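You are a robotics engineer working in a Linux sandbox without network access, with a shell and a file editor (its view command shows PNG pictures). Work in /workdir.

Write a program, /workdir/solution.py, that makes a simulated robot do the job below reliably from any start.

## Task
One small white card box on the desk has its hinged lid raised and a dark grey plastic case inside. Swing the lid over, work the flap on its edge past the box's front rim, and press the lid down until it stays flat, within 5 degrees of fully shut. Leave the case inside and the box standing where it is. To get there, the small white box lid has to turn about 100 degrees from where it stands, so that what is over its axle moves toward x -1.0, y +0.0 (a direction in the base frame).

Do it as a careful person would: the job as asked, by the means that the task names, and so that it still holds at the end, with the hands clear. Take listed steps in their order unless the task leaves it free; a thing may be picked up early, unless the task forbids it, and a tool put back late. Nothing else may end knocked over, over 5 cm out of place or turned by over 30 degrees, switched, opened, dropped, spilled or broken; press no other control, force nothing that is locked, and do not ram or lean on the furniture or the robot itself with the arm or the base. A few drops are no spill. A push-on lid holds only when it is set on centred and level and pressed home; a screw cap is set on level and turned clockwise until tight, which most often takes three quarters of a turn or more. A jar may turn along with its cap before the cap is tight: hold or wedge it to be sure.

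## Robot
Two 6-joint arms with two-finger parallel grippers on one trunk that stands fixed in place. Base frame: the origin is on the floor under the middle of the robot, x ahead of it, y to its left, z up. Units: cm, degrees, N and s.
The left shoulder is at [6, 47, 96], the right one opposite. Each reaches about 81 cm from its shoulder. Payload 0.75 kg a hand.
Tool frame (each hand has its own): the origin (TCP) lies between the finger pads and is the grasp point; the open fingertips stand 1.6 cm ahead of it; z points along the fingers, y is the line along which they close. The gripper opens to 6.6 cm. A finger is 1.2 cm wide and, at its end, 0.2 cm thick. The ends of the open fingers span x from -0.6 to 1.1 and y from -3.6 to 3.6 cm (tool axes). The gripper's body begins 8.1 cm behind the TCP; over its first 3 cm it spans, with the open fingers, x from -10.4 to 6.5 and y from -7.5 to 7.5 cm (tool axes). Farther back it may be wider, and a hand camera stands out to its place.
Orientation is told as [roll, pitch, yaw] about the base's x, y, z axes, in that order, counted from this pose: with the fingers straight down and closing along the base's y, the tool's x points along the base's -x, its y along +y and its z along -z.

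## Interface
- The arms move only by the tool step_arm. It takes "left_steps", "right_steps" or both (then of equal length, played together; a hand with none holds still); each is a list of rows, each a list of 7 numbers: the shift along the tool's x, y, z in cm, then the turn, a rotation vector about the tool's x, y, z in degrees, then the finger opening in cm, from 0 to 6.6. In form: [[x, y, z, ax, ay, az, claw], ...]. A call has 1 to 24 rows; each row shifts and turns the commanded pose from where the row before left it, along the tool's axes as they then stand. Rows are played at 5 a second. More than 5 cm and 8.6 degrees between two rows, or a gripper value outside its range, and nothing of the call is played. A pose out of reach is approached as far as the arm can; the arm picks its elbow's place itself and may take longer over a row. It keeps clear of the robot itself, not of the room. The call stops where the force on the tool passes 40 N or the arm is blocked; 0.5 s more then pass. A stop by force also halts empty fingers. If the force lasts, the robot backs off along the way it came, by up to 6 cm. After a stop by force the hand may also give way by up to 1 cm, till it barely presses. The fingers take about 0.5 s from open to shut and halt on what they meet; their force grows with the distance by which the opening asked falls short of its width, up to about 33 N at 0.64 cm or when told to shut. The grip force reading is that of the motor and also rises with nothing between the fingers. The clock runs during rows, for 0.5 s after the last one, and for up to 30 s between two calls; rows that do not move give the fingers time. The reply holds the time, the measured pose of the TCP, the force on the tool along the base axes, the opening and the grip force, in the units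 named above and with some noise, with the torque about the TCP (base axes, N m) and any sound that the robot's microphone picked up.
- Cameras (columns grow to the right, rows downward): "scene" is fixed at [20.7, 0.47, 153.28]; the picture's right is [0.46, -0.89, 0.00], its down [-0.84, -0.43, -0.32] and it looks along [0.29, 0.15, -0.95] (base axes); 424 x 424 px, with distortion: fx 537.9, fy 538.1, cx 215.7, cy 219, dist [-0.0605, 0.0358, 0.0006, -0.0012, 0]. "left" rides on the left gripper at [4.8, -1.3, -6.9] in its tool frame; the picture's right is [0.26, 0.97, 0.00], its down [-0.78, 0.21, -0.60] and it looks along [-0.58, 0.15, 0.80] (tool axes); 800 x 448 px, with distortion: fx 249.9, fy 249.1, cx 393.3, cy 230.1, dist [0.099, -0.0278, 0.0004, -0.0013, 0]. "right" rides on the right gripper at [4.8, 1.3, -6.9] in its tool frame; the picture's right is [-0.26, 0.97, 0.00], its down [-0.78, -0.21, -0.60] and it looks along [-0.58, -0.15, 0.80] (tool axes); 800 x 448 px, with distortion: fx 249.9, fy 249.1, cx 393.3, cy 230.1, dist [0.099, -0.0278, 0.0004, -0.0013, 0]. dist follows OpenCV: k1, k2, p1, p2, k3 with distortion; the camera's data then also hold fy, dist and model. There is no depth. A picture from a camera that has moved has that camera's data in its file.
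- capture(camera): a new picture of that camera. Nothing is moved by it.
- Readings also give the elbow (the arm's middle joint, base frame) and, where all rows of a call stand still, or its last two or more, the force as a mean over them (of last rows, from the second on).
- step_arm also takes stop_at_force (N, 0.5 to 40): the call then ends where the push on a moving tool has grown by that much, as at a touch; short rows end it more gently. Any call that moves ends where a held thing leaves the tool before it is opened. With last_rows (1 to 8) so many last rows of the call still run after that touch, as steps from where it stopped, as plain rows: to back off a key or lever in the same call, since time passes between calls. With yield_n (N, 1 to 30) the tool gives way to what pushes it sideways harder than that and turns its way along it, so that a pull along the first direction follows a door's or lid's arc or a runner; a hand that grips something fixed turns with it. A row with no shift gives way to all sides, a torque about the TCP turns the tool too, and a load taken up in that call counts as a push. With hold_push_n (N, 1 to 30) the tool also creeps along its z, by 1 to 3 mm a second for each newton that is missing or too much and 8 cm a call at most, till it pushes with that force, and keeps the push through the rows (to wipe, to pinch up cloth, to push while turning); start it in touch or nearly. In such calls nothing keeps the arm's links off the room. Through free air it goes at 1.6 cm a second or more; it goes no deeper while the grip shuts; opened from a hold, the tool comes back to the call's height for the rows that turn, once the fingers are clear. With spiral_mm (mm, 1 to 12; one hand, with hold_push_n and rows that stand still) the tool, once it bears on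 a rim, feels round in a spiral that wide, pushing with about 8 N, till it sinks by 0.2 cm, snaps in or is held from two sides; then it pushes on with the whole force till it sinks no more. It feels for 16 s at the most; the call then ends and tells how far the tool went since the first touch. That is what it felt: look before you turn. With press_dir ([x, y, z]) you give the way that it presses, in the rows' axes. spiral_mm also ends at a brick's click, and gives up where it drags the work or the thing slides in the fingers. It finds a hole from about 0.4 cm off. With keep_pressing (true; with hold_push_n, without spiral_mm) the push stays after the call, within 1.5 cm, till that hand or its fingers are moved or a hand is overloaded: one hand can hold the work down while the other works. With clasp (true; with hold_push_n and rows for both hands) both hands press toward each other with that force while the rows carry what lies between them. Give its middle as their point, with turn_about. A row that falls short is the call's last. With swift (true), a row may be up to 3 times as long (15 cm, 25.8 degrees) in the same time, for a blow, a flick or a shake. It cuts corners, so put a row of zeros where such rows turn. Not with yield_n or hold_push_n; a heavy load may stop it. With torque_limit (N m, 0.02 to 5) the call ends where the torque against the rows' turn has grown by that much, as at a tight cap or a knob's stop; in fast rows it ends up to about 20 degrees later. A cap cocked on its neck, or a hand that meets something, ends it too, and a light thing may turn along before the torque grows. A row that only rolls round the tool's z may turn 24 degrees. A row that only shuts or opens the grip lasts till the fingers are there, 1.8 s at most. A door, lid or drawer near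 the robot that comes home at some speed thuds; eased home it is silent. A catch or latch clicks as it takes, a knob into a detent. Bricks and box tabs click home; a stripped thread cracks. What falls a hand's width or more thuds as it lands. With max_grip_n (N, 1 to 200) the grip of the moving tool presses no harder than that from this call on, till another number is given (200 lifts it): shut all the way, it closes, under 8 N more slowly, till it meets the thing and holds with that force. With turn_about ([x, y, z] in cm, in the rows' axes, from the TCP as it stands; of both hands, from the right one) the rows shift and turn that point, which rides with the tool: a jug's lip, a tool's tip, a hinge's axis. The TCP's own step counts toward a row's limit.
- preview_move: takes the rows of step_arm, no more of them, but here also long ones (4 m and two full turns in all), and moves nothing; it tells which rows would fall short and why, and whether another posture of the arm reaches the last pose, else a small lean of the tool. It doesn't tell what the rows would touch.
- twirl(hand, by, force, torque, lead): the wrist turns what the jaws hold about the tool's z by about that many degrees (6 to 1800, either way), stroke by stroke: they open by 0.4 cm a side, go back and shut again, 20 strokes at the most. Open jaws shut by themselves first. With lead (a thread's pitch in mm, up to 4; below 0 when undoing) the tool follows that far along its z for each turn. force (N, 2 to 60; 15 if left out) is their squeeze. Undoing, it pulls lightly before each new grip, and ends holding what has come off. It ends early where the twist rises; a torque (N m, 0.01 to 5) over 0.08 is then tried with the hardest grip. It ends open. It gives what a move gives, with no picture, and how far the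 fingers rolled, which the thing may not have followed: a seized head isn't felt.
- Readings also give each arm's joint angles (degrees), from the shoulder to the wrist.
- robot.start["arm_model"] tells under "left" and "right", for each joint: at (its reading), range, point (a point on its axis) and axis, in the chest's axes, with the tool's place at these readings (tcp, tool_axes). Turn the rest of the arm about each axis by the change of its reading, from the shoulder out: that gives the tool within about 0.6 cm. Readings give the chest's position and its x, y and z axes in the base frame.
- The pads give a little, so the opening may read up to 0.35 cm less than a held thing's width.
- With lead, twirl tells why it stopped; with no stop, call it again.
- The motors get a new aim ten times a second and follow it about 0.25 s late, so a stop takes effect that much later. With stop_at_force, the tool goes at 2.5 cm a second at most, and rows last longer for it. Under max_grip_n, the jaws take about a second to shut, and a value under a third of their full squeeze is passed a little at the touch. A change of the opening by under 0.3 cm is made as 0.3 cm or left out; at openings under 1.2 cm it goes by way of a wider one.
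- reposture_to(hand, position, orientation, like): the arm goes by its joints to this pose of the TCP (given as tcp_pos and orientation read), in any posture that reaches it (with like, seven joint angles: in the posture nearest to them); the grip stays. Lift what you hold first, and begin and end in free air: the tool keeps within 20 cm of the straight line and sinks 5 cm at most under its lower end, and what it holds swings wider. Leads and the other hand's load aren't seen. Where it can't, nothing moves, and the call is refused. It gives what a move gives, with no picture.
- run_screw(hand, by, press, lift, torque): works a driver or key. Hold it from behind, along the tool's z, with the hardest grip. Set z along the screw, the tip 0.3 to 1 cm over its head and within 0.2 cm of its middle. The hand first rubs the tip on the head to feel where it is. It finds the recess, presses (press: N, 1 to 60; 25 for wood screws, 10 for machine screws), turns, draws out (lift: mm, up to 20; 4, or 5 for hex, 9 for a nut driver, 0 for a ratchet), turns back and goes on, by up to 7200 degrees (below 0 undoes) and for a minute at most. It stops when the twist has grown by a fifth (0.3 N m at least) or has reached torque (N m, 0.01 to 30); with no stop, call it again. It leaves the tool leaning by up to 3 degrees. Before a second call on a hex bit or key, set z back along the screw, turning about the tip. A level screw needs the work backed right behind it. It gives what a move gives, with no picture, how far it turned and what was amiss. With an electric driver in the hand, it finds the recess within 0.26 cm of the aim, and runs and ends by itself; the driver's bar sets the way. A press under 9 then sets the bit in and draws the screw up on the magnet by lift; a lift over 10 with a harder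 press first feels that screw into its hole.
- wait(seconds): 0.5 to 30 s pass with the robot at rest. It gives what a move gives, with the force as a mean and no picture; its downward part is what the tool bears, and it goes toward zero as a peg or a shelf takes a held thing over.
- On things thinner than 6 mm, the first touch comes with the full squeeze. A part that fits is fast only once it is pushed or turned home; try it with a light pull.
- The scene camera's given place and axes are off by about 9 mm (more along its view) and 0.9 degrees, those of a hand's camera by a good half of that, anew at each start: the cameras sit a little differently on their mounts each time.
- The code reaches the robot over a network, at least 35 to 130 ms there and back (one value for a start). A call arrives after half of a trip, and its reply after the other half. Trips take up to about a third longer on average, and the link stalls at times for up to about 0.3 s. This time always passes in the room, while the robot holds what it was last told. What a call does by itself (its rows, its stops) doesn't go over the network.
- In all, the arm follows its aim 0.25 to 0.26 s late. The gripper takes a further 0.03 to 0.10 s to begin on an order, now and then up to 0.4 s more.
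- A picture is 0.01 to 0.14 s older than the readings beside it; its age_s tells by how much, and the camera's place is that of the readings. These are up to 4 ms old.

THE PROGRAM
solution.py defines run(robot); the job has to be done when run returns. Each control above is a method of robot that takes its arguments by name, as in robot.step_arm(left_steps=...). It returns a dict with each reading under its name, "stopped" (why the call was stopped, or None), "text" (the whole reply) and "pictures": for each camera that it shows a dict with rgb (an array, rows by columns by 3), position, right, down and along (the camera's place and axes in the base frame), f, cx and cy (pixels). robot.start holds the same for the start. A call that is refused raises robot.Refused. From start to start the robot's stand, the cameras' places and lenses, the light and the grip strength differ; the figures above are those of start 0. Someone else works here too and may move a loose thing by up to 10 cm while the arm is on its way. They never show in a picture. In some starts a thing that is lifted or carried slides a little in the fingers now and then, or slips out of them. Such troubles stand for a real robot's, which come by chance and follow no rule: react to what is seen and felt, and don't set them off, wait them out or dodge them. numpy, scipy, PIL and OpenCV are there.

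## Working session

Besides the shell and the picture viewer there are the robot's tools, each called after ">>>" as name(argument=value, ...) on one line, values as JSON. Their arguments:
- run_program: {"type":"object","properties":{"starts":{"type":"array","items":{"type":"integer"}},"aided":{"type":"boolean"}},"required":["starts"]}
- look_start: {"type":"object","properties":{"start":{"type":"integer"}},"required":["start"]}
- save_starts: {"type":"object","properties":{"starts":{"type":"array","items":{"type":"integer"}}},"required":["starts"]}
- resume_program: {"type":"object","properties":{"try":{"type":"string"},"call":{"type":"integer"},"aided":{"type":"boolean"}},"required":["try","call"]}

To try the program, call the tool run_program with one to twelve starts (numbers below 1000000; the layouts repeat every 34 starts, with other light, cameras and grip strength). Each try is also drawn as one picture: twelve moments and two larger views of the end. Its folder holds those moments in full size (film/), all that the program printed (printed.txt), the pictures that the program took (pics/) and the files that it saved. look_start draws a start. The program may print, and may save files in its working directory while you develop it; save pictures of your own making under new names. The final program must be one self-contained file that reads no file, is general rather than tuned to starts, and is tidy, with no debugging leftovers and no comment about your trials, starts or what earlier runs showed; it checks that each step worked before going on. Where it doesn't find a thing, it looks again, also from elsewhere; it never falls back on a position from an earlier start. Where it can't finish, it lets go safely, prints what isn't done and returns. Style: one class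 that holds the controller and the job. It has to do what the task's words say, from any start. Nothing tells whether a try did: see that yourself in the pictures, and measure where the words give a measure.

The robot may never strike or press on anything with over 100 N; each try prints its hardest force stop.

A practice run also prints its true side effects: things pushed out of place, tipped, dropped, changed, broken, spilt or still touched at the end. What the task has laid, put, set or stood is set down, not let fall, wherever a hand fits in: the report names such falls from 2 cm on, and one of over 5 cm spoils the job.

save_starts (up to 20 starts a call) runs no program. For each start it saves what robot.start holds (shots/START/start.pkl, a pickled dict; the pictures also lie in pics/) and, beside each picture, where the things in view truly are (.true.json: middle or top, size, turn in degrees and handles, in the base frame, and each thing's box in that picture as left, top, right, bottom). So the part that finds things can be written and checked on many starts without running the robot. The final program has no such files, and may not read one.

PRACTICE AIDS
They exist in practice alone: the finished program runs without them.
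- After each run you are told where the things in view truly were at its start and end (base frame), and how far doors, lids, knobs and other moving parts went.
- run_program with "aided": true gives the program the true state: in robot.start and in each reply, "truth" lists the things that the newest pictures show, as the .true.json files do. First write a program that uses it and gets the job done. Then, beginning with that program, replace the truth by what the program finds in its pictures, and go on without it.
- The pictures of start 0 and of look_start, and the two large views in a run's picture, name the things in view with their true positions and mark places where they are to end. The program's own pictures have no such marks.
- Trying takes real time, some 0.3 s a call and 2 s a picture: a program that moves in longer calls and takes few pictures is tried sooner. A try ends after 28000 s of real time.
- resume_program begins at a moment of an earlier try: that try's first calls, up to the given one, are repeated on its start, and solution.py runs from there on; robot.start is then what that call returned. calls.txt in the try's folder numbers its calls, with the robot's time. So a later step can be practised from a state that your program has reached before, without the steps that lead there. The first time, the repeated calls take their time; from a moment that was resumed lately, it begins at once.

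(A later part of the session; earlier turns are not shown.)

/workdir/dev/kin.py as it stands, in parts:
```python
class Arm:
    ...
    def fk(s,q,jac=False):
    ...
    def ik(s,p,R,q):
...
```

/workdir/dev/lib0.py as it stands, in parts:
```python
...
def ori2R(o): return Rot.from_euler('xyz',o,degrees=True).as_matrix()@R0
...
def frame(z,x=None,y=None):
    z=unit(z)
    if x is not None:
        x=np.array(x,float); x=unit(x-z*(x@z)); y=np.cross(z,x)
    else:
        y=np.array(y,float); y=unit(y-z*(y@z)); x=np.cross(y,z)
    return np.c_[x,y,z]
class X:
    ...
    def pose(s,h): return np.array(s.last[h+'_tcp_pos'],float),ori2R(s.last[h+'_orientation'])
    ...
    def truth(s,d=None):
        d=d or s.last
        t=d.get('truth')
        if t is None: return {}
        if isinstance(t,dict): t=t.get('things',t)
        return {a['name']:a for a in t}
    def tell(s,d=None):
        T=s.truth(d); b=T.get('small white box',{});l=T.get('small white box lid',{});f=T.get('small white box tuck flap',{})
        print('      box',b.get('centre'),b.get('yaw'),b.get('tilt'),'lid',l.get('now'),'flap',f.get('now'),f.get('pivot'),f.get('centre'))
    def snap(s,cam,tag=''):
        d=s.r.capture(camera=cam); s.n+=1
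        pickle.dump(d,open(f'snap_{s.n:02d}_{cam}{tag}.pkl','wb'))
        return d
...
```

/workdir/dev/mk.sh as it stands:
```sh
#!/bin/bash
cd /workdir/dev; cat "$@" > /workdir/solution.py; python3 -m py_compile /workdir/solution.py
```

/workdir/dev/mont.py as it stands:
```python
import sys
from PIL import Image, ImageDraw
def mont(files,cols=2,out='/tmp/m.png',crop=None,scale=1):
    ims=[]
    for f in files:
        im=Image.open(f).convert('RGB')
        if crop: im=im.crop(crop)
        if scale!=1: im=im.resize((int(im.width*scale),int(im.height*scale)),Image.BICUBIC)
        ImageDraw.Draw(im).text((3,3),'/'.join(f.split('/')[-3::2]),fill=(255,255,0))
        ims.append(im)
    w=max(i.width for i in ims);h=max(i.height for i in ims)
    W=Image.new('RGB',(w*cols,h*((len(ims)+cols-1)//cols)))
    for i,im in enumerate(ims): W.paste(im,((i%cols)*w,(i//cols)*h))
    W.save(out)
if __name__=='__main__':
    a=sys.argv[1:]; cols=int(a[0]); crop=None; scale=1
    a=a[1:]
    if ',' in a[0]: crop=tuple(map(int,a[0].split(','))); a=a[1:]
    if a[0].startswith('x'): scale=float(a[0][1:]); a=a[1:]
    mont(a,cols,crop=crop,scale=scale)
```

View /tmp/m.png

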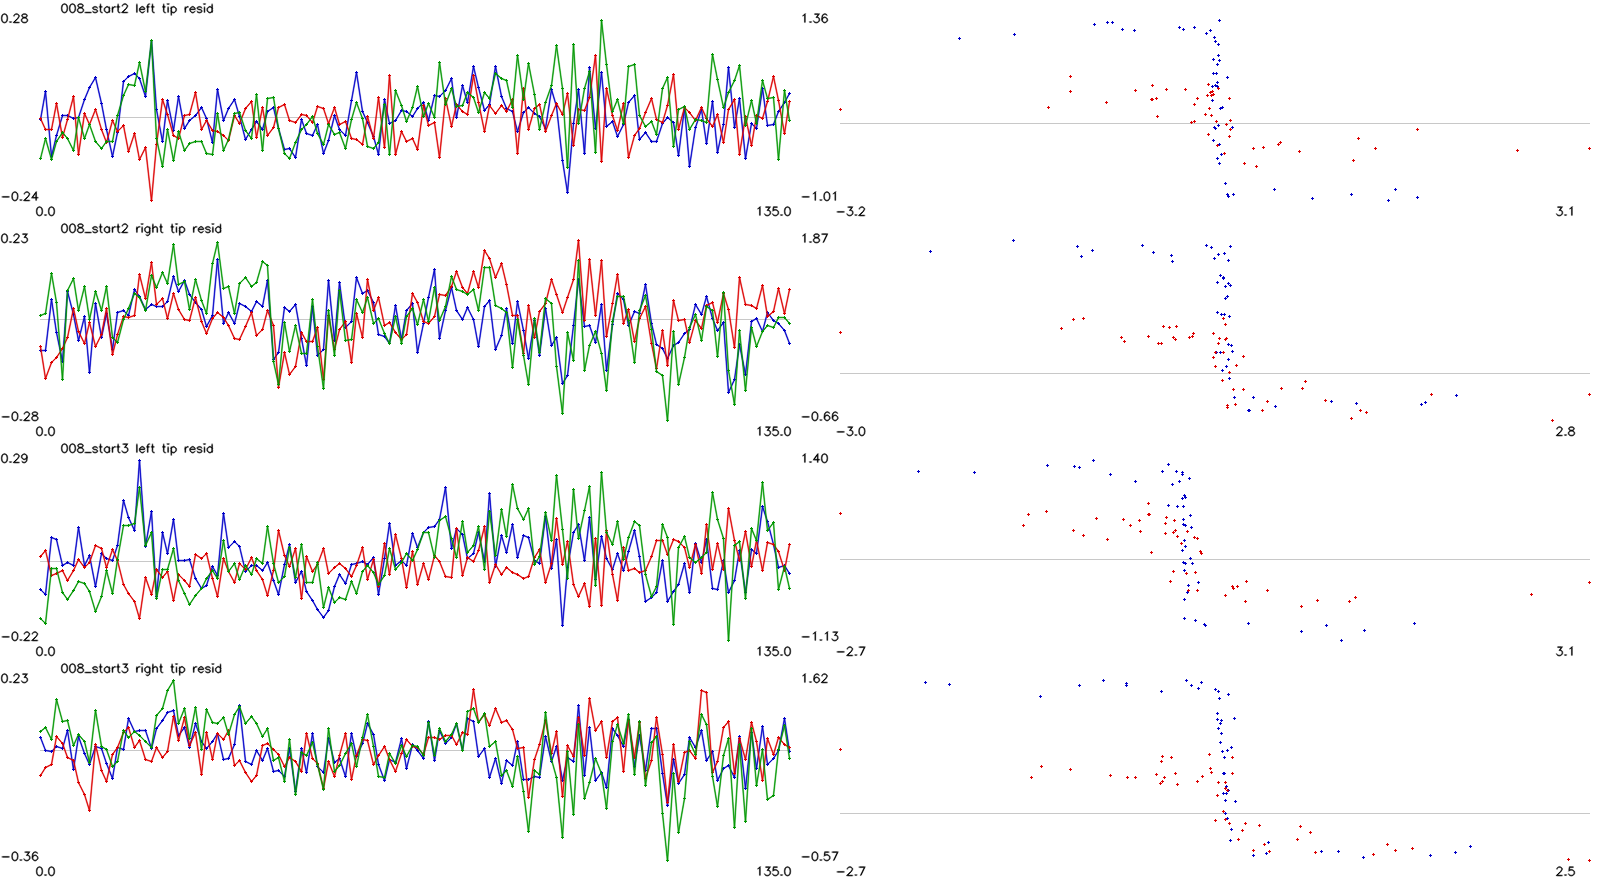

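```bash
cd /workdir; cat > dev/ctl.py <<'EOF'
def dirv(yaw,dip):
    y,d=np.radians([yaw,dip]); return np.array([np.cos(d)*np.cos(y),np.cos(d)*np.sin(y),-np.sin(d)])
def tool(yaw,dip,roll=0):
    return frame(dirv(yaw,dip),y=[-np.sin(np.radians(yaw)),np.cos(np.radians(yaw)),0])@Rot.from_euler('z',roll,degrees=True).as_matrix()
TIP=np.array([0,0,1.6])
class C(X):
    def __init__(s,robot):
        super().__init__(robot)
        s.A={h:Arm(robot.start,h) for h in s.cmd}
        s.eup={h:np.array([-.13,-.68,-.38,0,-.12,0]) for h in s.cmd}
        s.edn={h:np.array([.13,1.45,.38,0,.36,0]) for h in s.cmd}
        s.qc={h:s.q(h) for h in s.cmd}
        s.verbose=True
    def q(s,h):
        return s.A[h].ik(*s.pose(h),np.array(s.last[h+'_joint angles'])[s.A[h].keep])[0]
    def tip(s,h,off=TIP):
        p,R=s.pose(h); return p+R@off
    def plan(s,h,qs,g):
        """rows that take the joints through qs"""
        A=s.A[h]; q=s.q(h); qc=s.qc[h].copy(); p0,Ra=s.cmd[h]; rows=[]
        def add(qc):
            nonlocal p0,Ra
            p,R=A.fk(qc); rv=Rot.from_matrix(Ra.T@R).as_rotvec()
            n=int(max(1,np.ceil(np.linalg.norm(p-p0)/4.8),np.ceil(np.degrees(np.linalg.norm(rv))/8.4)))
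            for k in range(n):
                rows.append([*map(float,Ra.T@(p-p0)/n),*map(float,np.degrees(rv)/n),float(g)]); Ra=Ra@Rot.from_rotvec(rv/n).as_matrix()
            p0,Ra=p,R
        d=np.zeros(6)
        for qk in qs:
            dq=qk-q
            up=dq>0.04; dn=dq<-0.04
            qc=np.where(up,qk-s.eup[h],np.where(dn,qk-s.edn[h],qc))
            qc[[3,5]]=qk[[3,5]]
            d=np.where(up,1,np.where(dn,-1,d)); q=np.where(up|dn,qk,q)
            add(qc)
        return rows,qc,(p0,Ra),d
    def play(s,paths,grips={},**kw):
        pl={};q0={h:s.q(h) for h in paths}
        for h,qs in paths.items():
            s.grip[h]=grips.get(h,s.grip[h]); pl[h]=s.plan(h,qs,s.grip[h])
        n=max(len(v[0]) for v in pl.values())
        for h in pl:
            while len(pl[h][0])<n: pl[h][0].append([0.]*6+[s.grip[h]])
        for i in range(0,n,24):
            s.last=s.r.step_arm(**{h+'_steps':pl[h][0][i:i+24] for h in pl},**kw)
        for h,(rows,qc,c,d) in pl.items():
            s.qc[h]=qc; s.cmd[h]=c; e=s.q(h)-qc
            if getattr(s,'learn',True):
              for j in (0,1,2,4):
                E=s.eup[h] if d[j]>0 else s.edn[h] if d[j]<0 else None
                if E is not None: E[j]+=(0.6 if j==1 else 0.3)*np.clip(e[j]-E[j],-.6,.6)
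    def line(s,h,tip,R=None,step=1.,off=TIP,n=None):
        A=s.A[h]; q=s.q(h); p0,Ra=A.fk(q); t0=p0+Ra@off
        s.Rw=getattr(s,'Rw',{}); R=s.Rw.get(h,Ra) if R is None else R; s.Rw[h]=R
        rv=Rot.from_matrix(Ra.T@R).as_rotvec(); tip=np.array(tip,float)
        n=n or int(max(1,np.ceil(np.linalg.norm(tip-t0)/step),np.ceil(np.degrees(np.linalg.norm(rv))/6)))
        qs=[]
        for k in range(1,n+1):
            Rk=Ra@Rot.from_rotvec(rv*k/n).as_matrix()
            q,e=A.ik(t0+(tip-t0)*k/n-Rk@off,Rk,q); qs.append(q)
            if e>0.05: print('IK fail',h,e,np.round(q))
        return qs
    def mv(s,h,tip,R=None,g=None,step=1.,off=TIP,it=0,tol=0.12,**kw):
        for k in range(it+1):
            s.play({h:s.line(h,tip,R,step,off)},{} if g is None else {h:g},**kw)
            e=s.tip(h,off)-tip
            if np.abs(e).max()<tol: break
        if s.verbose: print(f"t={s.last['t']:.1f}",h[0],np.round(tip,2),'err',np.round(e,2),'F',s.last[h+'_force'],s.last['stopped'] or '',s.sound())
    def sound(s):
        return [l for l in s.last['text'].split('\n') if any(w in l.lower() for w in('sound','heard','click','micro'))] or ''
    def camframe(s,h):
        cam=s.r.start['pictures'][h]; p,R=np.array(s.r.start[h+'_tcp_pos']),ori2R(s.r.start[h+'_orientation'])
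        return R.T@(cam['position']-p),R.T@np.c_[cam['right'],cam['down'],cam['along']]
EOF
cat > dev/e6.py <<'EOF'
def run(robot):
    x=C(robot)
    T=x.truth(); H=np.array(T['small white box lid']['pivot'])
    Rl=tool(-65,58); Rr=tool(20,50)
    x.mv('left',H+[3,2,11],Rl,g=0,step=3); x.snap('left')
    x.mv('left',H+[3.0,1,5.0])
    for a in (100,90,80,70,60,50,40,30,25):
        r=np.radians(a); x.mv('left',H+[-4.8*np.cos(r)+0.3*np.sin(r),1,4.8*np.sin(r)+0.3*np.cos(r)],step=0.4)
        x.tell(x.snap('left'))
    x.mv('left',H+[-4,3,8],step=2)
    x.mv('left',H+[-6,7,2],tool(-85,40),g=6.6,step=2)
    x.mv('right',H+[-10,0,8],Rr,g=0,step=3)
    T=x.truth(x.snap('right'))
    F=np.array(T['small white box tuck flap']['centre'])
    x.mv('right',F+[-2,0,-0.2],it=2)
    for d in np.arange(-1.2,0.7,0.15):
        x.mv('right',F+[d,0,-0.2]); x.tell(x.snap('left'))
    x.snap('right')
    x.mv('right',F+[-2,0,0]);x.tell(x.snap('left'))
EOF
dev/mk.sh lib0.py kin.py ctl.py e6.py
```

```text
(no output)
```

>>> run_program(starts=[2], aided=true)

```text
start 2: the program ran to its end; ended at 37 s after 57 calls; force stops 0; side effects: none; picture: runs/009_start2/film.png
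truly, at the start (base frame, cm): small white box lid middle [49.0, 1.1, 76.4], turned to 99.6 degrees (shut 0.0, open 150.0); small white box tuck flap middle [49.1, 1.1, 79.5], turned to -36.6 degrees (shut -40.0, open 20.0); board case middle [45.5, 1.0, 72.0], turned -90.0 degrees; small white box middle [45.4, 1.0, 71.9], turned -90.0 degrees; brown camera box middle [50.5, 0.1, 73.0], turned -91.0 degrees; brown camera box lid middle [52.0, 0.1, 73.0], turned to -0.0 degrees (shut 0.0, open 150.0); right ear cup middle [61.7, -1.9, 75.6], turned to 0.0 degrees (shut 0.0, open 25.0); right speaker grille middle [76.1, 23.3, 84.9], turned -91.0 degrees; headphones middle [64.6, -8.9, 74.4], turned -90.0 degrees; desk crank middle [35.7, 4.6, 60.2], turned to -0.0 degrees (shut 0.0, open 14400.0); computer mouse middle [40.8, 30.5, 59.0], turned -77.0 degrees; left ear cup middle [67.5, -1.9, 75.6], turned to -0.0 degrees (shut 0.0, open -25.0)
truly, at the end (base frame, cm): small white box lid middle [46.3, 1.0, 74.1], turned to 15.7 degrees (shut 0.0, open 150.0); small white box tuck flap middle [43.2, 0.9, 74.5], turned to -36.6 degrees (shut -40.0, open 20.0); board case middle [46.3, 1.0, 72.0], turned -89.0 degrees; small white box middle [46.2, 1.0, 71.9], turned -89.0 degrees; brown camera box middle [50.7, 0.1, 73.0], turned -89.0 degrees; brown camera box lid middle [52.2, 0.1, 73.0], turned to -0.0 degrees (shut 0.0, open 150.0); desk crank middle [35.7, 4.6, 60.2], turned to -0.0 degrees (shut 0.0, open 14400.0); right ear cup middle [61.7, -1.9, 75.6], turned to 0.0 degrees (shut 0.0, open 25.0); headphones middle [64.6, -8.9, 74.4], turned -90.0 degrees; computer mouse middle [40.8, 30.5, 59.0], turned -77.0 degrees; left ear cup middle [67.5,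 -1.9, 75.6], turned to -0.0 degrees (shut 0.0, open -25.0); mouse mat middle [43.9, 30.4, 56.9], turned -90.0 degrees; headphone pouch middle [69.5, -4.2, 71.2], turned -90.0 degrees; right key middle [34.6, 42.0, 59.3], slid to -0.0 (shut 0.0, open 0.4); right speaker grille middle [76.1, 23.3, 84.9], turned -91.0 degrees; right speaker middle [84.8, 23.2, 83.6], turned -91.0 degrees
truly, parts that move: small white box lid turns from 0 (shut) to 150 (open) degrees: 99.6 at the start, 15.7 to 99.6 on the way, 15.7 at the end; small white box tuck flap turns from -40 (shut) to 20 (open) degrees: -36.6 at the start, -36.8 to -27.6 on the way, -36.6 at the end; brown camera box lid turns from 0 (shut) to 150 (open) degrees: -0 at the start, -0 to -0 on the way, -0 at the end; right ear cup turns from 0 (shut) to 25 (open) degrees: 0 at the start, 0 to 0 on the way, 0 at the end; desk crank turns from 0 (shut) to 14400 (open) degrees: -0 at the start, -0 to -0 on the way, -0 at the end; left ear cup turns from 0 (shut) to -25 (open) degrees: -0 at the start, -0 to -0 on the way, -0 at the end; right key slides from 0 (shut) to 4 (open) mm: -0 at the start, -0 to -0 on the way, -0 at the end; down key slides from 0 (shut) to 4 (open) mm: -0 at the start, -0 to -0 on the way, -0 at the end
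rr [-0.05  0.03 -0.03] F [1.8, -2.6, 4.7]  
t=21.4 r [38.5  1.1 81.3] err [-0.12 -0.18 -0.12] F [-6.8, -15.2, 4.8]  
t=24.9 r [40.5  1.  74.7] err [ 0.05 -0.01 -0.19] F [8.2, 17.3, -10.2]  
t=25.7 r [41.3  1.  74.7] err [-0.03 -0.02 -0.08] F [-7.7, -14.5, 7.3]  
      box [45.4, 1.0, 71.9] -90.0 0 lid 19.0 flap -36.8 [43.0, 1.0, 75.2] [42.5, 1.0, 74.9]
t=26.5 r [41.45  1.   74.7 ] err [ 0.03 -0.11 -0.13] F [-6.5, -13.1, 3.6]  
      box [45.4, 1.0, 71.9] -90.0 0 lid 19.0 flap -36.8 [43.0, 1.0, 75.2] [42.5, 1.0, 74.9]
t=27.4 r [41.6  1.  74.7] err [0.11 0.08 0.14] F [-8.0, -15.9, 5.9]  
      box [45.4, 1.0, 71.9] -90.0 0 lid 19.0 flap -36.8 [43.0, 1.0, 75.2] [42.5, 1.0, 74.9]
t=28.2 r [41.75  1.   74.7 ] err [-0.04  0.07 -0.1 ] F [-7.5, -14.6, 7.8]  
      box [45.4, 1.0, 71.9] -90.0 0 lid 19.0 flap -36.8 [43.0, 1.0, 75.2] [42.5, 1.0, 74.9]
t=29.0 r [41.9  1.  74.7] err [0.02 0.1  0.02] F [-1.9, -3.6, -7.1]  
      box [45.4, 1.0, 71.9] -90.0 0 lid 19.0 flap -35.3 [43.0, 1.0, 75.2] [42.5, 1.0, 74.9]
t=29.9 r [42.05  1.   74.7 ] err [-0.02  0.06  0.05] F [-1.1, 0.1, -7.2]  
      box [45.4, 1.0, 71.9] -90.0 0 lid 19.0 flap -33.9 [43.0, 1.0, 75.2] [42.5, 1.0, 74.9]
t=30.7 r [42.2  1.  74.7] err [-0.    0.12  0.12] F [-6.7, -14.8, 6.6]  
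      box [45.4, 1.0, 71.9] -90.0 0 lid 18.4 flap -31.3 [43.0, 1.0, 75.1] [42.6, 1.0, 74.8]
t=31.5 r [42.35  1.   74.7 ] err [-0.    0.05 -0.01] F [-8.6, -16.7, 6.2]  
      box [45.5, 1.0, 71.9] -89.0 0 lid 17.2 flap -28.2 [43.0, 1.0, 75.0] [42.6, 1.0, 74.6]
t=32.3 r [42.5  1.  74.7] err [-0.03 -0.03 -0.06] F [-10.3, -14.9, 8.6]  
      box [45.6, 1.0, 71.9] -89.0 0 lid 16.4 flap -27.6 [43.1, 0.9, 74.9] [42.7, 0.9, 74.6]
t=33.1 r [42.65  1.   74.7 ] err [0.01 0.02 0.02] F [-9.4, -16.8, 6.5]  
      box [45.7, 1.0, 71.9] -89.0 0 lid 16.2 flap -29.5 [43.2, 1.0, 74.9] [42.8, 1.0, 74.5]
t=34.0 r [42.8  1.  74.7] err [0.01 0.07 0.08] F [-9.7, -15.0, 6.5]  
      box [45.9, 1.0, 71.9] -89.0 0 lid 16.7 flap -31.2 [43.4, 1.0, 75.0] [43.0, 1.0, 74.6]
t=34.8 r [42.95  1.   74.7 ] err [0.06 0.04 0.02] F [1.3, 5.2, 3.1]  
      box [46.1, 1.0, 71.9] -90.0 0 lid 16.4 flap -31.5 [43.6, 1.0, 74.9] [43.2, 1.0, 74.6]
t=35.6 r [43.1  1.  74.7] err [ 0.   -0.08 -0.04] F [-9.5, -16.7, 6.0]  
      box [46.2, 1.0, 71.9] -89.0 0 lid 15.8 flap -31.7 [43.7, 1.0, 74.9] [43.2, 0.9, 74.5]
t=37.0 r [40.5  1.  74.9] err [-0.01  0.09  0.06] F [9.4, 16.4, -10.8]  
      box [46.2, 1.0, 71.9] -89.0 0 lid 15.7 flap -36.6 [43.7, 1.0, 74.9] [43.2, 0.9, 74.5]
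```

```bash
cd /workdir; head -26 runs/009_start2/printed.txt | cut -c1-110; cd runs/009_start2/pics; python3 ../../../dev/mont.py 2 $(ls $PWD/*left.png | sed -n '2p;11p;12p;19p') $(ls $PWD/*right.png | sed -n '2p;3p')
```

```text
t=3.0 l [51.5  3.1 84.3] err [-0.06  0.19 -0.21] F [-15.6, 11.5, 2.0]  
t=4.8 l [51.5  2.1 78.3] err [ 0.01  0.07 -0.15] F [-13.5, 12.6, 6.1]  
t=6.4 l [49.63  2.1  77.97] err [ 0.04  0.14 -0.55] F [18.1, -14.2, -8.2]  
      box [45.4, 1.0, 71.9] -90.0 0 lid 79.1 flap -36.8 [47.4, 1.0, 79.0] [46.9, 1.0, 79.3]
t=7.6 l [48.8  2.1 78.1] err [ 0.11  0.18 -0.18] F [15.8, -13.9, -6.9]  
      box [45.4, 1.0, 71.9] -90.0 0 lid 76.6 flap -36.8 [47.1, 1.0, 79.0] [46.6, 1.0, 79.2]
t=8.8 l [47.96  2.1  78.08] err [ 0.06  0.05 -0.07] F [16.2, -14.6, -7.6]  
      box [45.4, 1.0, 71.9] -90.0 0 lid 70.8 flap -36.8 [46.6, 1.0, 78.8] [46.0, 1.0, 79.0]
t=10.1 l [47.14  2.1  77.91] err [ 0.1  -0.   -0.01] F [16.2, -13.6, -7.0]  
      box [45.4, 1.0, 71.9] -90.0 0 lid 64.4 flap -36.8 [46.0, 1.0, 78.6] [45.4, 1.0, 78.7]
t=11.5 l [46.36  2.1  77.61] err [0.08 0.07 0.09] F [16.2, -12.9, -6.7]  
      box [45.4, 1.0, 71.9] -90.0 0 lid 57.4 flap -36.8 [45.3, 1.0, 78.2] [44.8, 1.0, 78.3]
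t=12.7 l [45.64  2.1  77.17] err [0.11 0.1  0.05] F [14.6, -13.8, -7.8]  
      box [45.4, 1.0, 71.9] -90.0 0 lid 49.4 flap -36.8 [44.7, 1.0, 77.7] [44.1, 1.0, 77.7]
t=13.9 l [45.02  2.1  76.62] err [0.2  0.   0.22] F [13.3, -12.3, -6.3]  
      box [45.4, 1.0, 71.9] -90.0 0 lid 41.3 flap -36.8 [44.1, 1.0, 77.2] [43.6, 1.0, 77.0]
t=15.2 l [44.49  2.1  75.96] err [-0.02  0.11 -0.23] F [4.0, -2.7, 4.2]  
      box [45.4, 1.0, 71.9] -90.0 0 lid 25.8 flap -36.8 [43.2, 1.0, 75.8] [42.7, 1.0, 75.6]
t=16.0 l [44.28  2.1  75.6 ] err [ 0.03  0.14 -0.06] F [3.7, -1.9, 5.3]  
      box [45.4, 1.0, 71.9] -90.0 0 lid 22.5 flap -36.8 [43.1, 1.0, 75.5] [42.6, 1.0, 75.3]
t=17.4 l [44.5  4.1 81.3] err [-0.02 -0.1   0.07] F [12.3, -11.6, -7.8]  
t=19.0 l [42.5  8.1 75.3] err [-0.05  0.03 -0.03] F [1.8, -2.6, 4.7]  
t=21.4 r [38.5  1.1 81.3] err [-0.12 -0.18 -0.12] F [-6.8, -15.2, 4.8]  
t=24.9 r [40.5  1.  74.7] err [ 0.05 -0.01 -0.19] F [8.2, 17.3, -10.2]  
t=25.7 r [41.3  1.  74.7] err [-0.03 -0.02 -0.08] F [-7.7, -14.5, 7.3]  
      box [45.4, 1.0, 71.9] -90.0 0 lid 19.0 flap -36.8 [43.0, 1.0, 75.2] [42.5, 1.0, 74.9]
```

View /tmp/m.png

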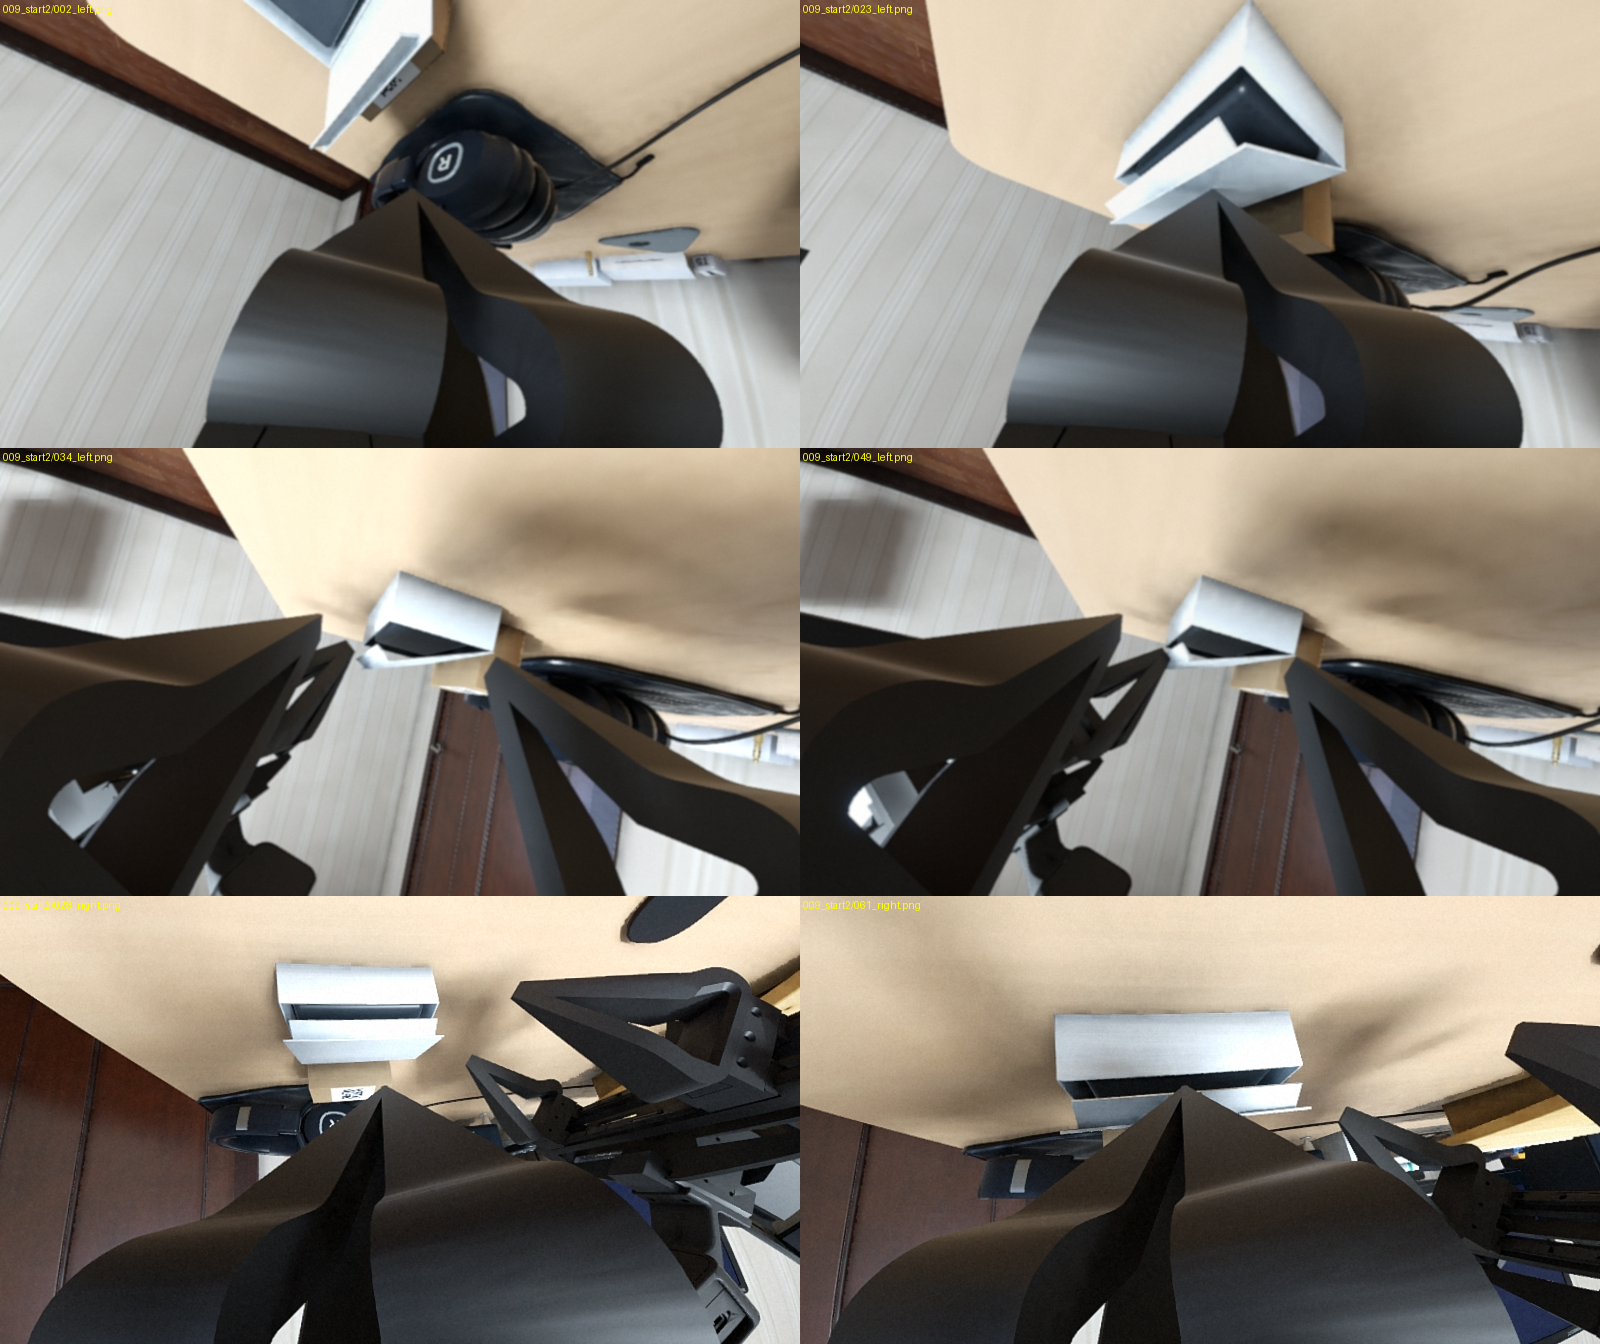

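```bash
cd /workdir; python3 - <<'EOF'
from PIL import Image
import glob, numpy as np
fs=sorted(glob.glob('runs/009_start2/pics/*left.png'))
W=Image.new('RGB',(1500,900))
for i,k in enumerate((11,15,17,18,19,23)):
    im=np.array(Image.open(fs[k]).convert('RGB').crop((325,150,425,240)))/255.
    W.paste(Image.fromarray((im**0.8*255).astype('uint8')).resize((500,450),Image.BICUBIC).rotate(180),((i%3)*500,(i//3)*450))
W.save('/tmp/m.png')
EOF
cat dev/lib0.py > /tmp/l.py; cat >> /tmp/l.py <<'EOF'
np.set_printoptions(precision=2,suppress=True,linewidth=150)
for i in range(8):
    d=pickle.load(open(f'/workdir/shots/{i}/start.pkl','rb'))
    for h in('left','right'):
        c=d['pictures'][h];p=np.array(d[h+'_tcp_pos']);R=ori2R(d[h+'_orientation'])
        print(i,h,R.T@(c['position']-p),R.T@c['along'],R.T@c['right'],c['f'],c['fy'],c['cx'],c['cy'],c['dist'],c['rgb'].shape)
EOF
python3 /tmp/l.py
```

```text
0 left [ 4.75 -1.3  -6.99] [-0.58  0.15  0.8 ] [ 0.26  0.97 -0.  ] 249.9 249.1 393.3 230.1 [ 0.1  -0.03  0.   -0.    0.  ] (448, 800, 3)
0 right [ 4.79  1.24 -6.93] [-0.58 -0.15  0.8 ] [-0.25  0.97  0.  ] 249.9 249.1 393.3 230.1 [ 0.1  -0.03  0.   -0.    0.  ] (448, 800, 3)
1 left [ 4.85 -1.33 -7.02] [-0.58  0.15  0.8 ] [ 0.26  0.97 -0.  ] 249.9 249.1 393.3 230.1 [ 0.1  -0.03  0.   -0.    0.  ] (448, 800, 3)
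1 right [ 4.82  1.35 -6.93] [-0.58 -0.15  0.8 ] [-0.26  0.97 -0.  ] 249.9 249.1 393.3 230.1 [ 0.1  -0.03  0.   -0.    0.  ] (448, 800, 3)
2 left [ 4.73 -1.33 -7.02] [-0.58  0.15  0.8 ] [0.25 0.97 0.  ] 249.9 249.1 393.3 230.1 [ 0.1  -0.03  0.   -0.    0.  ] (448, 800, 3)
2 right [ 4.87  1.22 -6.95] [-0.58 -0.15  0.8 ] [-0.26  0.97 -0.  ] 249.9 249.1 393.3 230.1 [ 0.1  -0.03  0.   -0.    0.  ] (448, 800, 3)
3 left [ 4.74 -1.21 -7.03] [-0.58  0.15  0.8 ] [0.25 0.97 0.  ] 249.9 249.1 393.3 230.1 [ 0.1  -0.03  0.   -0.    0.  ] (448, 800, 3)
3 right [ 4.8   1.21 -6.94] [-0.58 -0.15  0.8 ] [-0.26  0.97 -0.  ] 249.9 249.1 393.3 230.1 [ 0.1  -0.03  0.   -0.    0.  ] (448, 800, 3)
4 left [ 4.77 -1.17 -7.03] [-0.58  0.15  0.8 ] [0.26 0.97 0.  ] 249.9 249.1 393.3 230.1 [ 0.1  -0.03  0.   -0.    0.  ] (448, 800, 3)
4 right [ 4.73  1.25 -6.92] [-0.58 -0.15  0.8 ] [-0.26  0.97 -0.  ] 249.9 249.1 393.3 230.1 [ 0.1  -0.03  0.   -0.    0.  ] (448, 800, 3)
5 left [ 4.74 -1.35 -6.99] [-0.58  0.15  0.8 ] [0.26 0.97 0.  ] 249.9 249.1 393.3 230.1 [ 0.1  -0.03  0.   -0.    0.  ] (448, 800, 3)
5 right [ 4.85  1.25 -6.93] [-0.58 -0.15  0.8 ] [-0.26  0.97  0.  ] 249.9 249.1 393.3 230.1 [ 0.1  -0.03  0.   -0.    0.  ] (448, 800, 3)
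6 left [ 4.79 -1.19 -7.03] [-0.58  0.16  0.8 ] [ 0.26  0.97 -0.  ] 249.9 249.1 393.3 230.1 [ 0.1  -0.03  0.   -0.    0.  ] (448, 800, 3)
6 right [ 4.69  1.22 -6.94] [-0.58 -0.15  0.8 ] [-0.25  0.97 -0.  ] 249.9 249.1 393.3 230.1 [ 0.1  -0.03  0.   -0.    0.  ] (448, 800, 3)
7 left [ 4.7  -1.29 -7.01] [-0.58  0.15  0.8 ] [0.26 0.97 0.  ] 249.9 249.1 393.3 230.1 [ 0.1  -0.03  0.   -0.    0.  ] (448, 800, 3)
7 right [ 4.81  1.21 -6.94] [-0.58 -0.15  0.8 ] [-0.26  0.97  0.  ] 249.9 249.1 393.3 230.1 [ 0.1  -0.03  0.   -0.    0.  ] (448, 800, 3)
```

View /tmp/m.png

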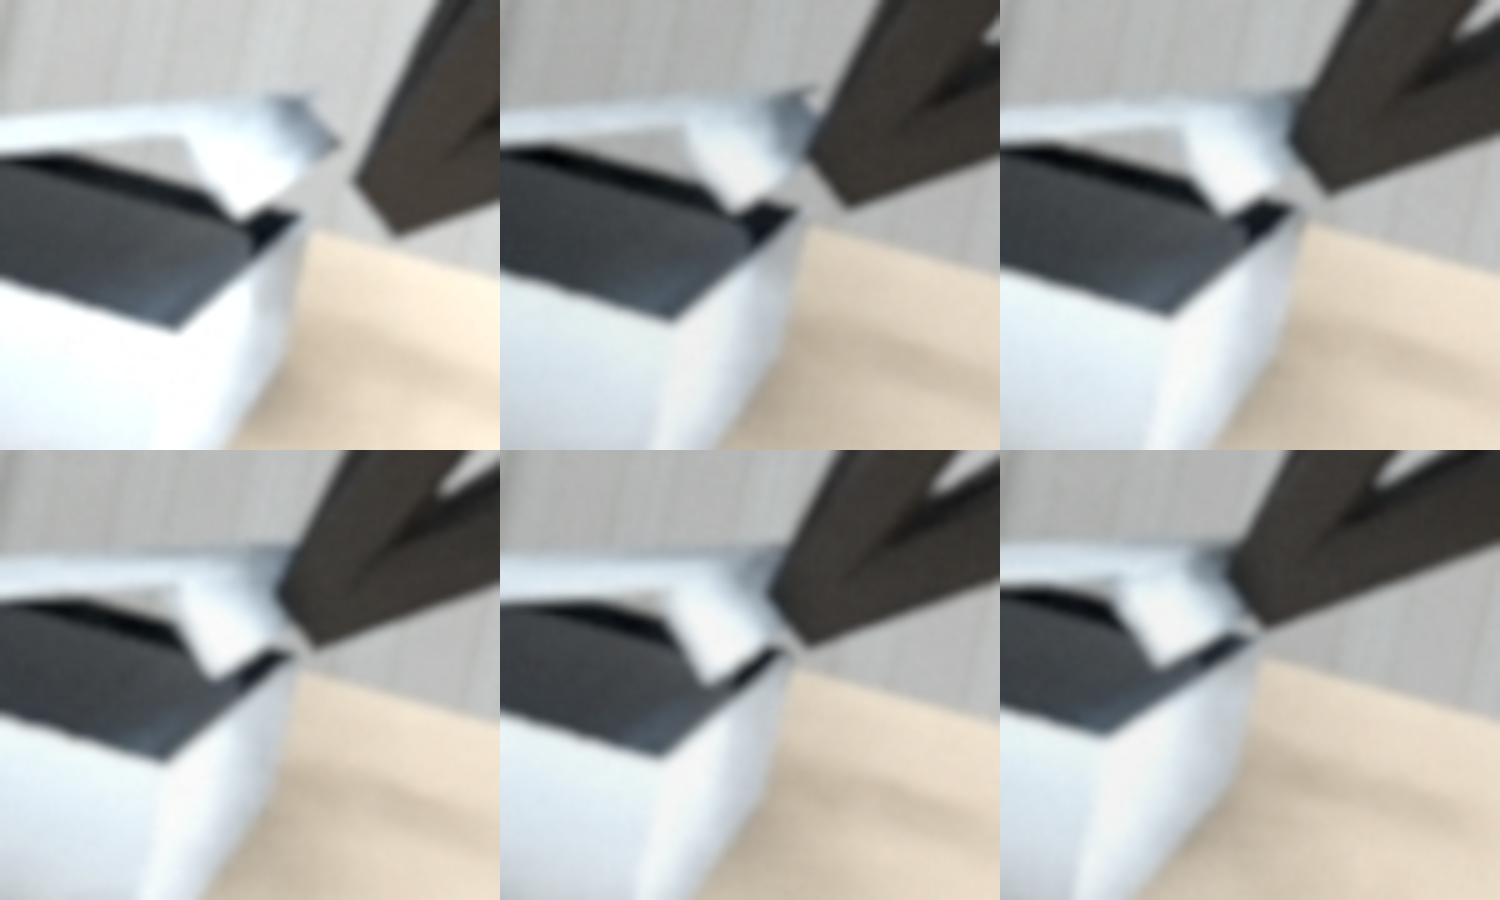

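```bash
cd /workdir; cat > dev/e7.py <<'EOF'
def run(robot):
    x=C(robot); x.verbose=False
    T=x.truth(); H=np.array(T['small white box lid']['pivot'])
    Rl=tool(-65,58); Rr=tool(20,50)
    x.mv('left',H+[3,2,11],Rl,g=0,step=3)
    x.mv('left',H+[3.0,1,5.0])
    for a in (100,90,80,70,60,50,40,30):
        r=np.radians(a); x.mv('left',H+[-4.8*np.cos(r)+0.3*np.sin(r),1,4.8*np.sin(r)+0.3*np.cos(r)],step=0.4)
    x.mv('left',H+[-3,3,8],step=2)
    x.mv('left',H+[1.0,6,3],tool(-90,45),step=2)
    x.mv('left',H+[1.0,3.8,-0.8],it=1)
    x.mv('left',H+[0.3,3.8,-0.8],it=1)
    x.mv('right',H+[-10,3,8],Rr,g=0,step=3)
    T=x.truth(x.snap('right')); x.tell(x.snap('left'))
    F=np.array(T['small white box tuck flap']['centre'])
    x.verbose=True
    x.mv('right',F+[-2,3,0.15],it=2)
    for d in np.arange(-0.8,1.0,0.2):
        x.mv('right',F+[d,3,0.15]); x.tell(x.snap('left'))
    x.snap('right')
    for z in np.arange(0.2,2.3,0.3):
        x.mv('right',F+[d-0.1*z,3,0.15-z]); x.tell(x.snap('left'))
    x.snap('right')
    x.mv('right',F+[-2,3,-1]);x.tell(x.snap('left'));x.snap('right')
EOF
dev/mk.sh lib0.py kin.py ctl.py e7.py
```

```text
(no output)
```

>>> run_program(starts=[2], aided=true)

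```text
start 2: the program ran to its end; ended at 43 s after 58 calls; force stops 0; side effects: none; picture: runs/010_start2/film.png
truly, at the start (base frame, cm): small white box lid middle [49.0, 1.1, 76.4], turned to 99.6 degrees (shut 0.0, open 150.0); small white box tuck flap middle [49.1, 1.1, 79.5], turned to -36.6 degrees (shut -40.0, open 20.0); board case middle [45.5, 1.0, 72.0], turned -90.0 degrees; small white box middle [45.4, 1.0, 71.9], turned -90.0 degrees; brown camera box middle [50.5, 0.1, 73.0], turned -91.0 degrees; brown camera box lid middle [52.0, 0.1, 73.0], turned to -0.0 degrees (shut 0.0, open 150.0); right ear cup middle [61.7, -1.9, 75.6], turned to 0.0 degrees (shut 0.0, open 25.0); right speaker grille middle [76.1, 23.3, 84.9], turned -91.0 degrees; headphones middle [64.6, -8.9, 74.4], turned -90.0 degrees; desk crank middle [35.7, 4.6, 60.2], turned to -0.0 degrees (shut 0.0, open 14400.0); computer mouse middle [40.8, 30.5, 59.0], turned -77.0 degrees; left ear cup middle [67.5, -1.9, 75.6], turned to -0.0 degrees (shut 0.0, open -25.0)
truly, at the end (base frame, cm): small white box lid middle [46.7, 0.7, 74.4], turned to 21.5 degrees (shut 0.0, open 150.0); small white box tuck flap middle [43.7, 0.2, 75.1], turned to -36.7 degrees (shut -40.0, open 20.0); brown camera box middle [51.3, 0.1, 73.0], turned -81.0 degrees; board case middle [46.7, 0.6, 72.0], turned -82.0 degrees; small white box middle [46.5, 0.6, 71.9], turned -82.0 degrees; brown camera box lid middle [52.7, 0.4, 73.0], turned to -0.0 degrees (shut 0.0, open 150.0); right ear cup middle [61.7, -1.9, 75.6], turned to 0.0 degrees (shut 0.0, open 25.0); desk crank middle [35.7, 4.6, 60.2], turned to -0.0 degrees (shut 0.0, open 14400.0); left ear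 cup middle [67.5, -1.9, 75.6], turned to -0.0 degrees (shut 0.0, open -25.0); headphones middle [64.6, -8.9, 74.4], turned -90.0 degrees; headphone pouch middle [69.5, -4.2, 71.2], turned -90.0 degrees; computer mouse middle [40.8, 30.5, 59.0], turned -77.0 degrees; mouse mat middle [43.9, 30.4, 56.9], turned -90.0 degrees; right speaker grille middle [76.1, 23.3, 84.9], turned -91.0 degrees; right speaker middle [84.8, 23.2, 83.6], turned -91.0 degrees; right key middle [34.6, 42.0, 59.3], slid to -0.0 (shut 0.0, open 0.4)
truly, parts that move: small white box lid turns from 0 (shut) to 150 (open) degrees: 99.6 at the start, 21.5 to 99.6 on the way, 21.5 at the end; small white box tuck flap turns from -40 (shut) to 20 (open) degrees: -36.6 at the start, -36.8 to 11.4 on the way, -36.7 at the end; brown camera box lid turns from 0 (shut) to 150 (open) degrees: -0 at the start, -0 to -0 on the way, -0 at the end; right ear cup turns from 0 (shut) to 25 (open) degrees: 0 at the start, 0 to 0 on the way, 0 at the end; desk crank turns from 0 (shut) to 14400 (open) degrees: -0 at the start, -0 to -0 on the way, -0 at the end; left ear cup turns from 0 (shut) to -25 (open) degrees: -0 at the start, -0 to -0 on the way, -0 at the end; right key slides from 0 (shut) to 4 (open) mm: -0 at the start, -0 to -0 on the way, -0 at the end
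2.7, 1.0, 75.4]
t=29.2 r [42.3   4.   75.55] err [-0.01 -0.04 -0.05] F [-8.8, -15.9, 5.5]  
      box [45.4, 1.0, 71.9] -90.0 0 lid 24.2 flap -34.3 [43.2, 1.0, 75.7] [42.7, 1.0, 75.4]
t=30.2 r [42.5   4.   75.55] err [-0.06 -0.12 -0.02] F [-10.1, -17.0, 6.1]  
      box [45.4, 1.0, 71.9] -90.0 0 lid 24.2 flap -30.7 [43.2, 1.0, 75.7] [42.7, 1.0, 75.4]
t=31.1 r [42.7   4.   75.55] err [ 0.05 -0.09 -0.02] F [-10.1, -18.4, 6.7]  
      box [45.5, 1.0, 71.9] -91.0 0 lid 24.3 flap -24.2 [43.3, 1.1, 75.7] [42.9, 1.1, 75.3]
t=31.9 r [42.9   4.   75.55] err [-0.    0.24  0.06] F [-9.9, -20.0, 5.9]  
      box [45.5, 1.1, 71.9] -91.0 0 lid 25.4 flap -9.3 [43.3, 1.1, 75.8] [43.0, 1.1, 75.4]
t=32.9 r [43.1   4.   75.55] err [-0.22  0.16 -0.11] F [0.0, 7.0, 2.6]  
      box [45.6, 1.0, 72.0] -90.0 0 lid 23.9 flap -3.4 [43.4, 1.0, 75.7] [43.1, 1.0, 75.2]
t=33.7 r [43.3   4.   75.55] err [-0.22  0.13 -0.03] F [-12.3, -18.6, 5.4]  
      box [45.8, 1.1, 72.0] -89.0 0 lid 25.3 flap -1.2 [43.6, 1.0, 75.8] [43.4, 1.0, 75.3]
t=34.9 r [43.5   4.   75.55] err [-0.24  0.26  0.03] F [-7.2, -7.9, 6.8]  
      box [45.9, 1.2, 72.0] -89.0 0 lid 26.0 flap 0.6 [43.8, 1.1, 75.9] [43.5, 1.1, 75.4]
t=35.8 r [43.48  4.   75.35] err [-0.14  0.13 -0.01] F [-3.3, -2.5, 4.6]  
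      box [46.4, 0.9, 71.9] -84.0 0 lid 24.9 flap 11.4 [44.2, 0.6, 75.8] [44.1, 0.6, 75.2]
t=36.7 r [43.45  4.   75.05] err [ 0.15 -0.15 -0.03] F [-1.0, 0.6, 5.1]  
      box [46.5, 0.7, 71.9] -81.0 0 lid 31.2 flap 8.7 [44.7, 0.4, 76.3] [44.5, 0.4, 75.8]
t=37.5 r [43.42  4.   74.75] err [-0.1  -0.07 -0.1 ] F [0.0, 1.4, 5.7]  
      box [46.5, 0.7, 71.9] -81.0 0 lid 29.2 flap -5.5 [44.6, 0.3, 76.2] [44.3, 0.3, 75.7]
t=38.4 r [43.39  4.   74.45] err [ 0.08 -0.08  0.01] F [-9.0, -14.2, 7.5]  
      box [46.6, 0.6, 71.9] -81.0 0 lid 29.4 flap 2.7 [44.6, 0.3, 76.2] [44.3, 0.3, 75.7]
t=39.2 r [43.36  4.   74.15] err [ 0.03  0.09 -0.01] F [-8.5, -19.0, 7.1]  
      box [46.5, 0.7, 71.9] -81.0 0 lid 28.0 flap -3.0 [44.5, 0.3, 76.0] [44.2, 0.3, 75.6]
t=40.2 r [43.33  4.   73.85] err [0.03 0.13 0.13] F [2.0, 3.6, 3.9]  
      box [46.5, 0.7, 71.9] -82.0 0 lid 26.5 flap -1.9 [44.4, 0.4, 75.9] [44.1, 0.3, 75.4]
t=41.1 r [43.3   4.   73.55] err [0.02 0.07 0.19] F [1.2, 6.1, 5.0]  
      box [46.5, 0.7, 71.9] -82.0 0 lid 24.2 flap -1.8 [44.3, 0.3, 75.7] [44.1, 0.3, 75.2]
t=42.4 r [40.7  4.  74.4] err [ 0.07 -0.03 -0.2 ] F [9.4, 18.9, -11.0]  
      box [46.5, 0.6, 71.9] -82.0 0 lid 21.5 flap -36.7 [44.2, 0.3, 75.4] [43.7, 0.2, 75.1]
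```

```bash
cd /workdir; head -12 runs/010_start2/printed.txt | cut -c1-110; cd runs/010_start2/pics; python3 ../../../dev/mont.py 2 $(ls $PWD/*left.png | sed -n '2p;8p;11p;15p') $(ls $PWD/*right.png | sed -n '3p;4p')
```

```text
      box [45.4, 1.0, 71.9] -90.0 0 lid 24.2 flap -36.8 [43.2, 1.0, 75.7] [42.7, 1.0, 75.4]
t=26.6 r [40.7   4.   75.55] err [-0.02 -0.02 -0.22] F [9.3, 17.9, -9.6]  
t=27.5 r [41.9   4.   75.55] err [ 0.03 -0.04 -0.07] F [-8.6, -17.0, 6.4]  
      box [45.4, 1.0, 71.9] -90.0 0 lid 24.2 flap -36.8 [43.2, 1.0, 75.7] [42.7, 1.0, 75.4]
t=28.4 r [42.1   4.   75.55] err [-0.07  0.07 -0.01] F [-9.3, -17.4, 6.7]  
      box [45.4, 1.0, 71.9] -90.0 0 lid 24.2 flap -36.8 [43.2, 1.0, 75.7] [42.7, 1.0, 75.4]
t=29.2 r [42.3   4.   75.55] err [-0.01 -0.04 -0.05] F [-8.8, -15.9, 5.5]  
      box [45.4, 1.0, 71.9] -90.0 0 lid 24.2 flap -34.3 [43.2, 1.0, 75.7] [42.7, 1.0, 75.4]
t=30.2 r [42.5   4.   75.55] err [-0.06 -0.12 -0.02] F [-10.1, -17.0, 6.1]  
      box [45.4, 1.0, 71.9] -90.0 0 lid 24.2 flap -30.7 [43.2, 1.0, 75.7] [42.7, 1.0, 75.4]
t=31.1 r [42.7   4.   75.55] err [ 0.05 -0.09 -0.02] F [-10.1, -18.4, 6.7]  
      box [45.5, 1.0, 71.9] -91.0 0 lid 24.3 flap -24.2 [43.3, 1.1, 75.7] [42.9, 1.1, 75.3]
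```

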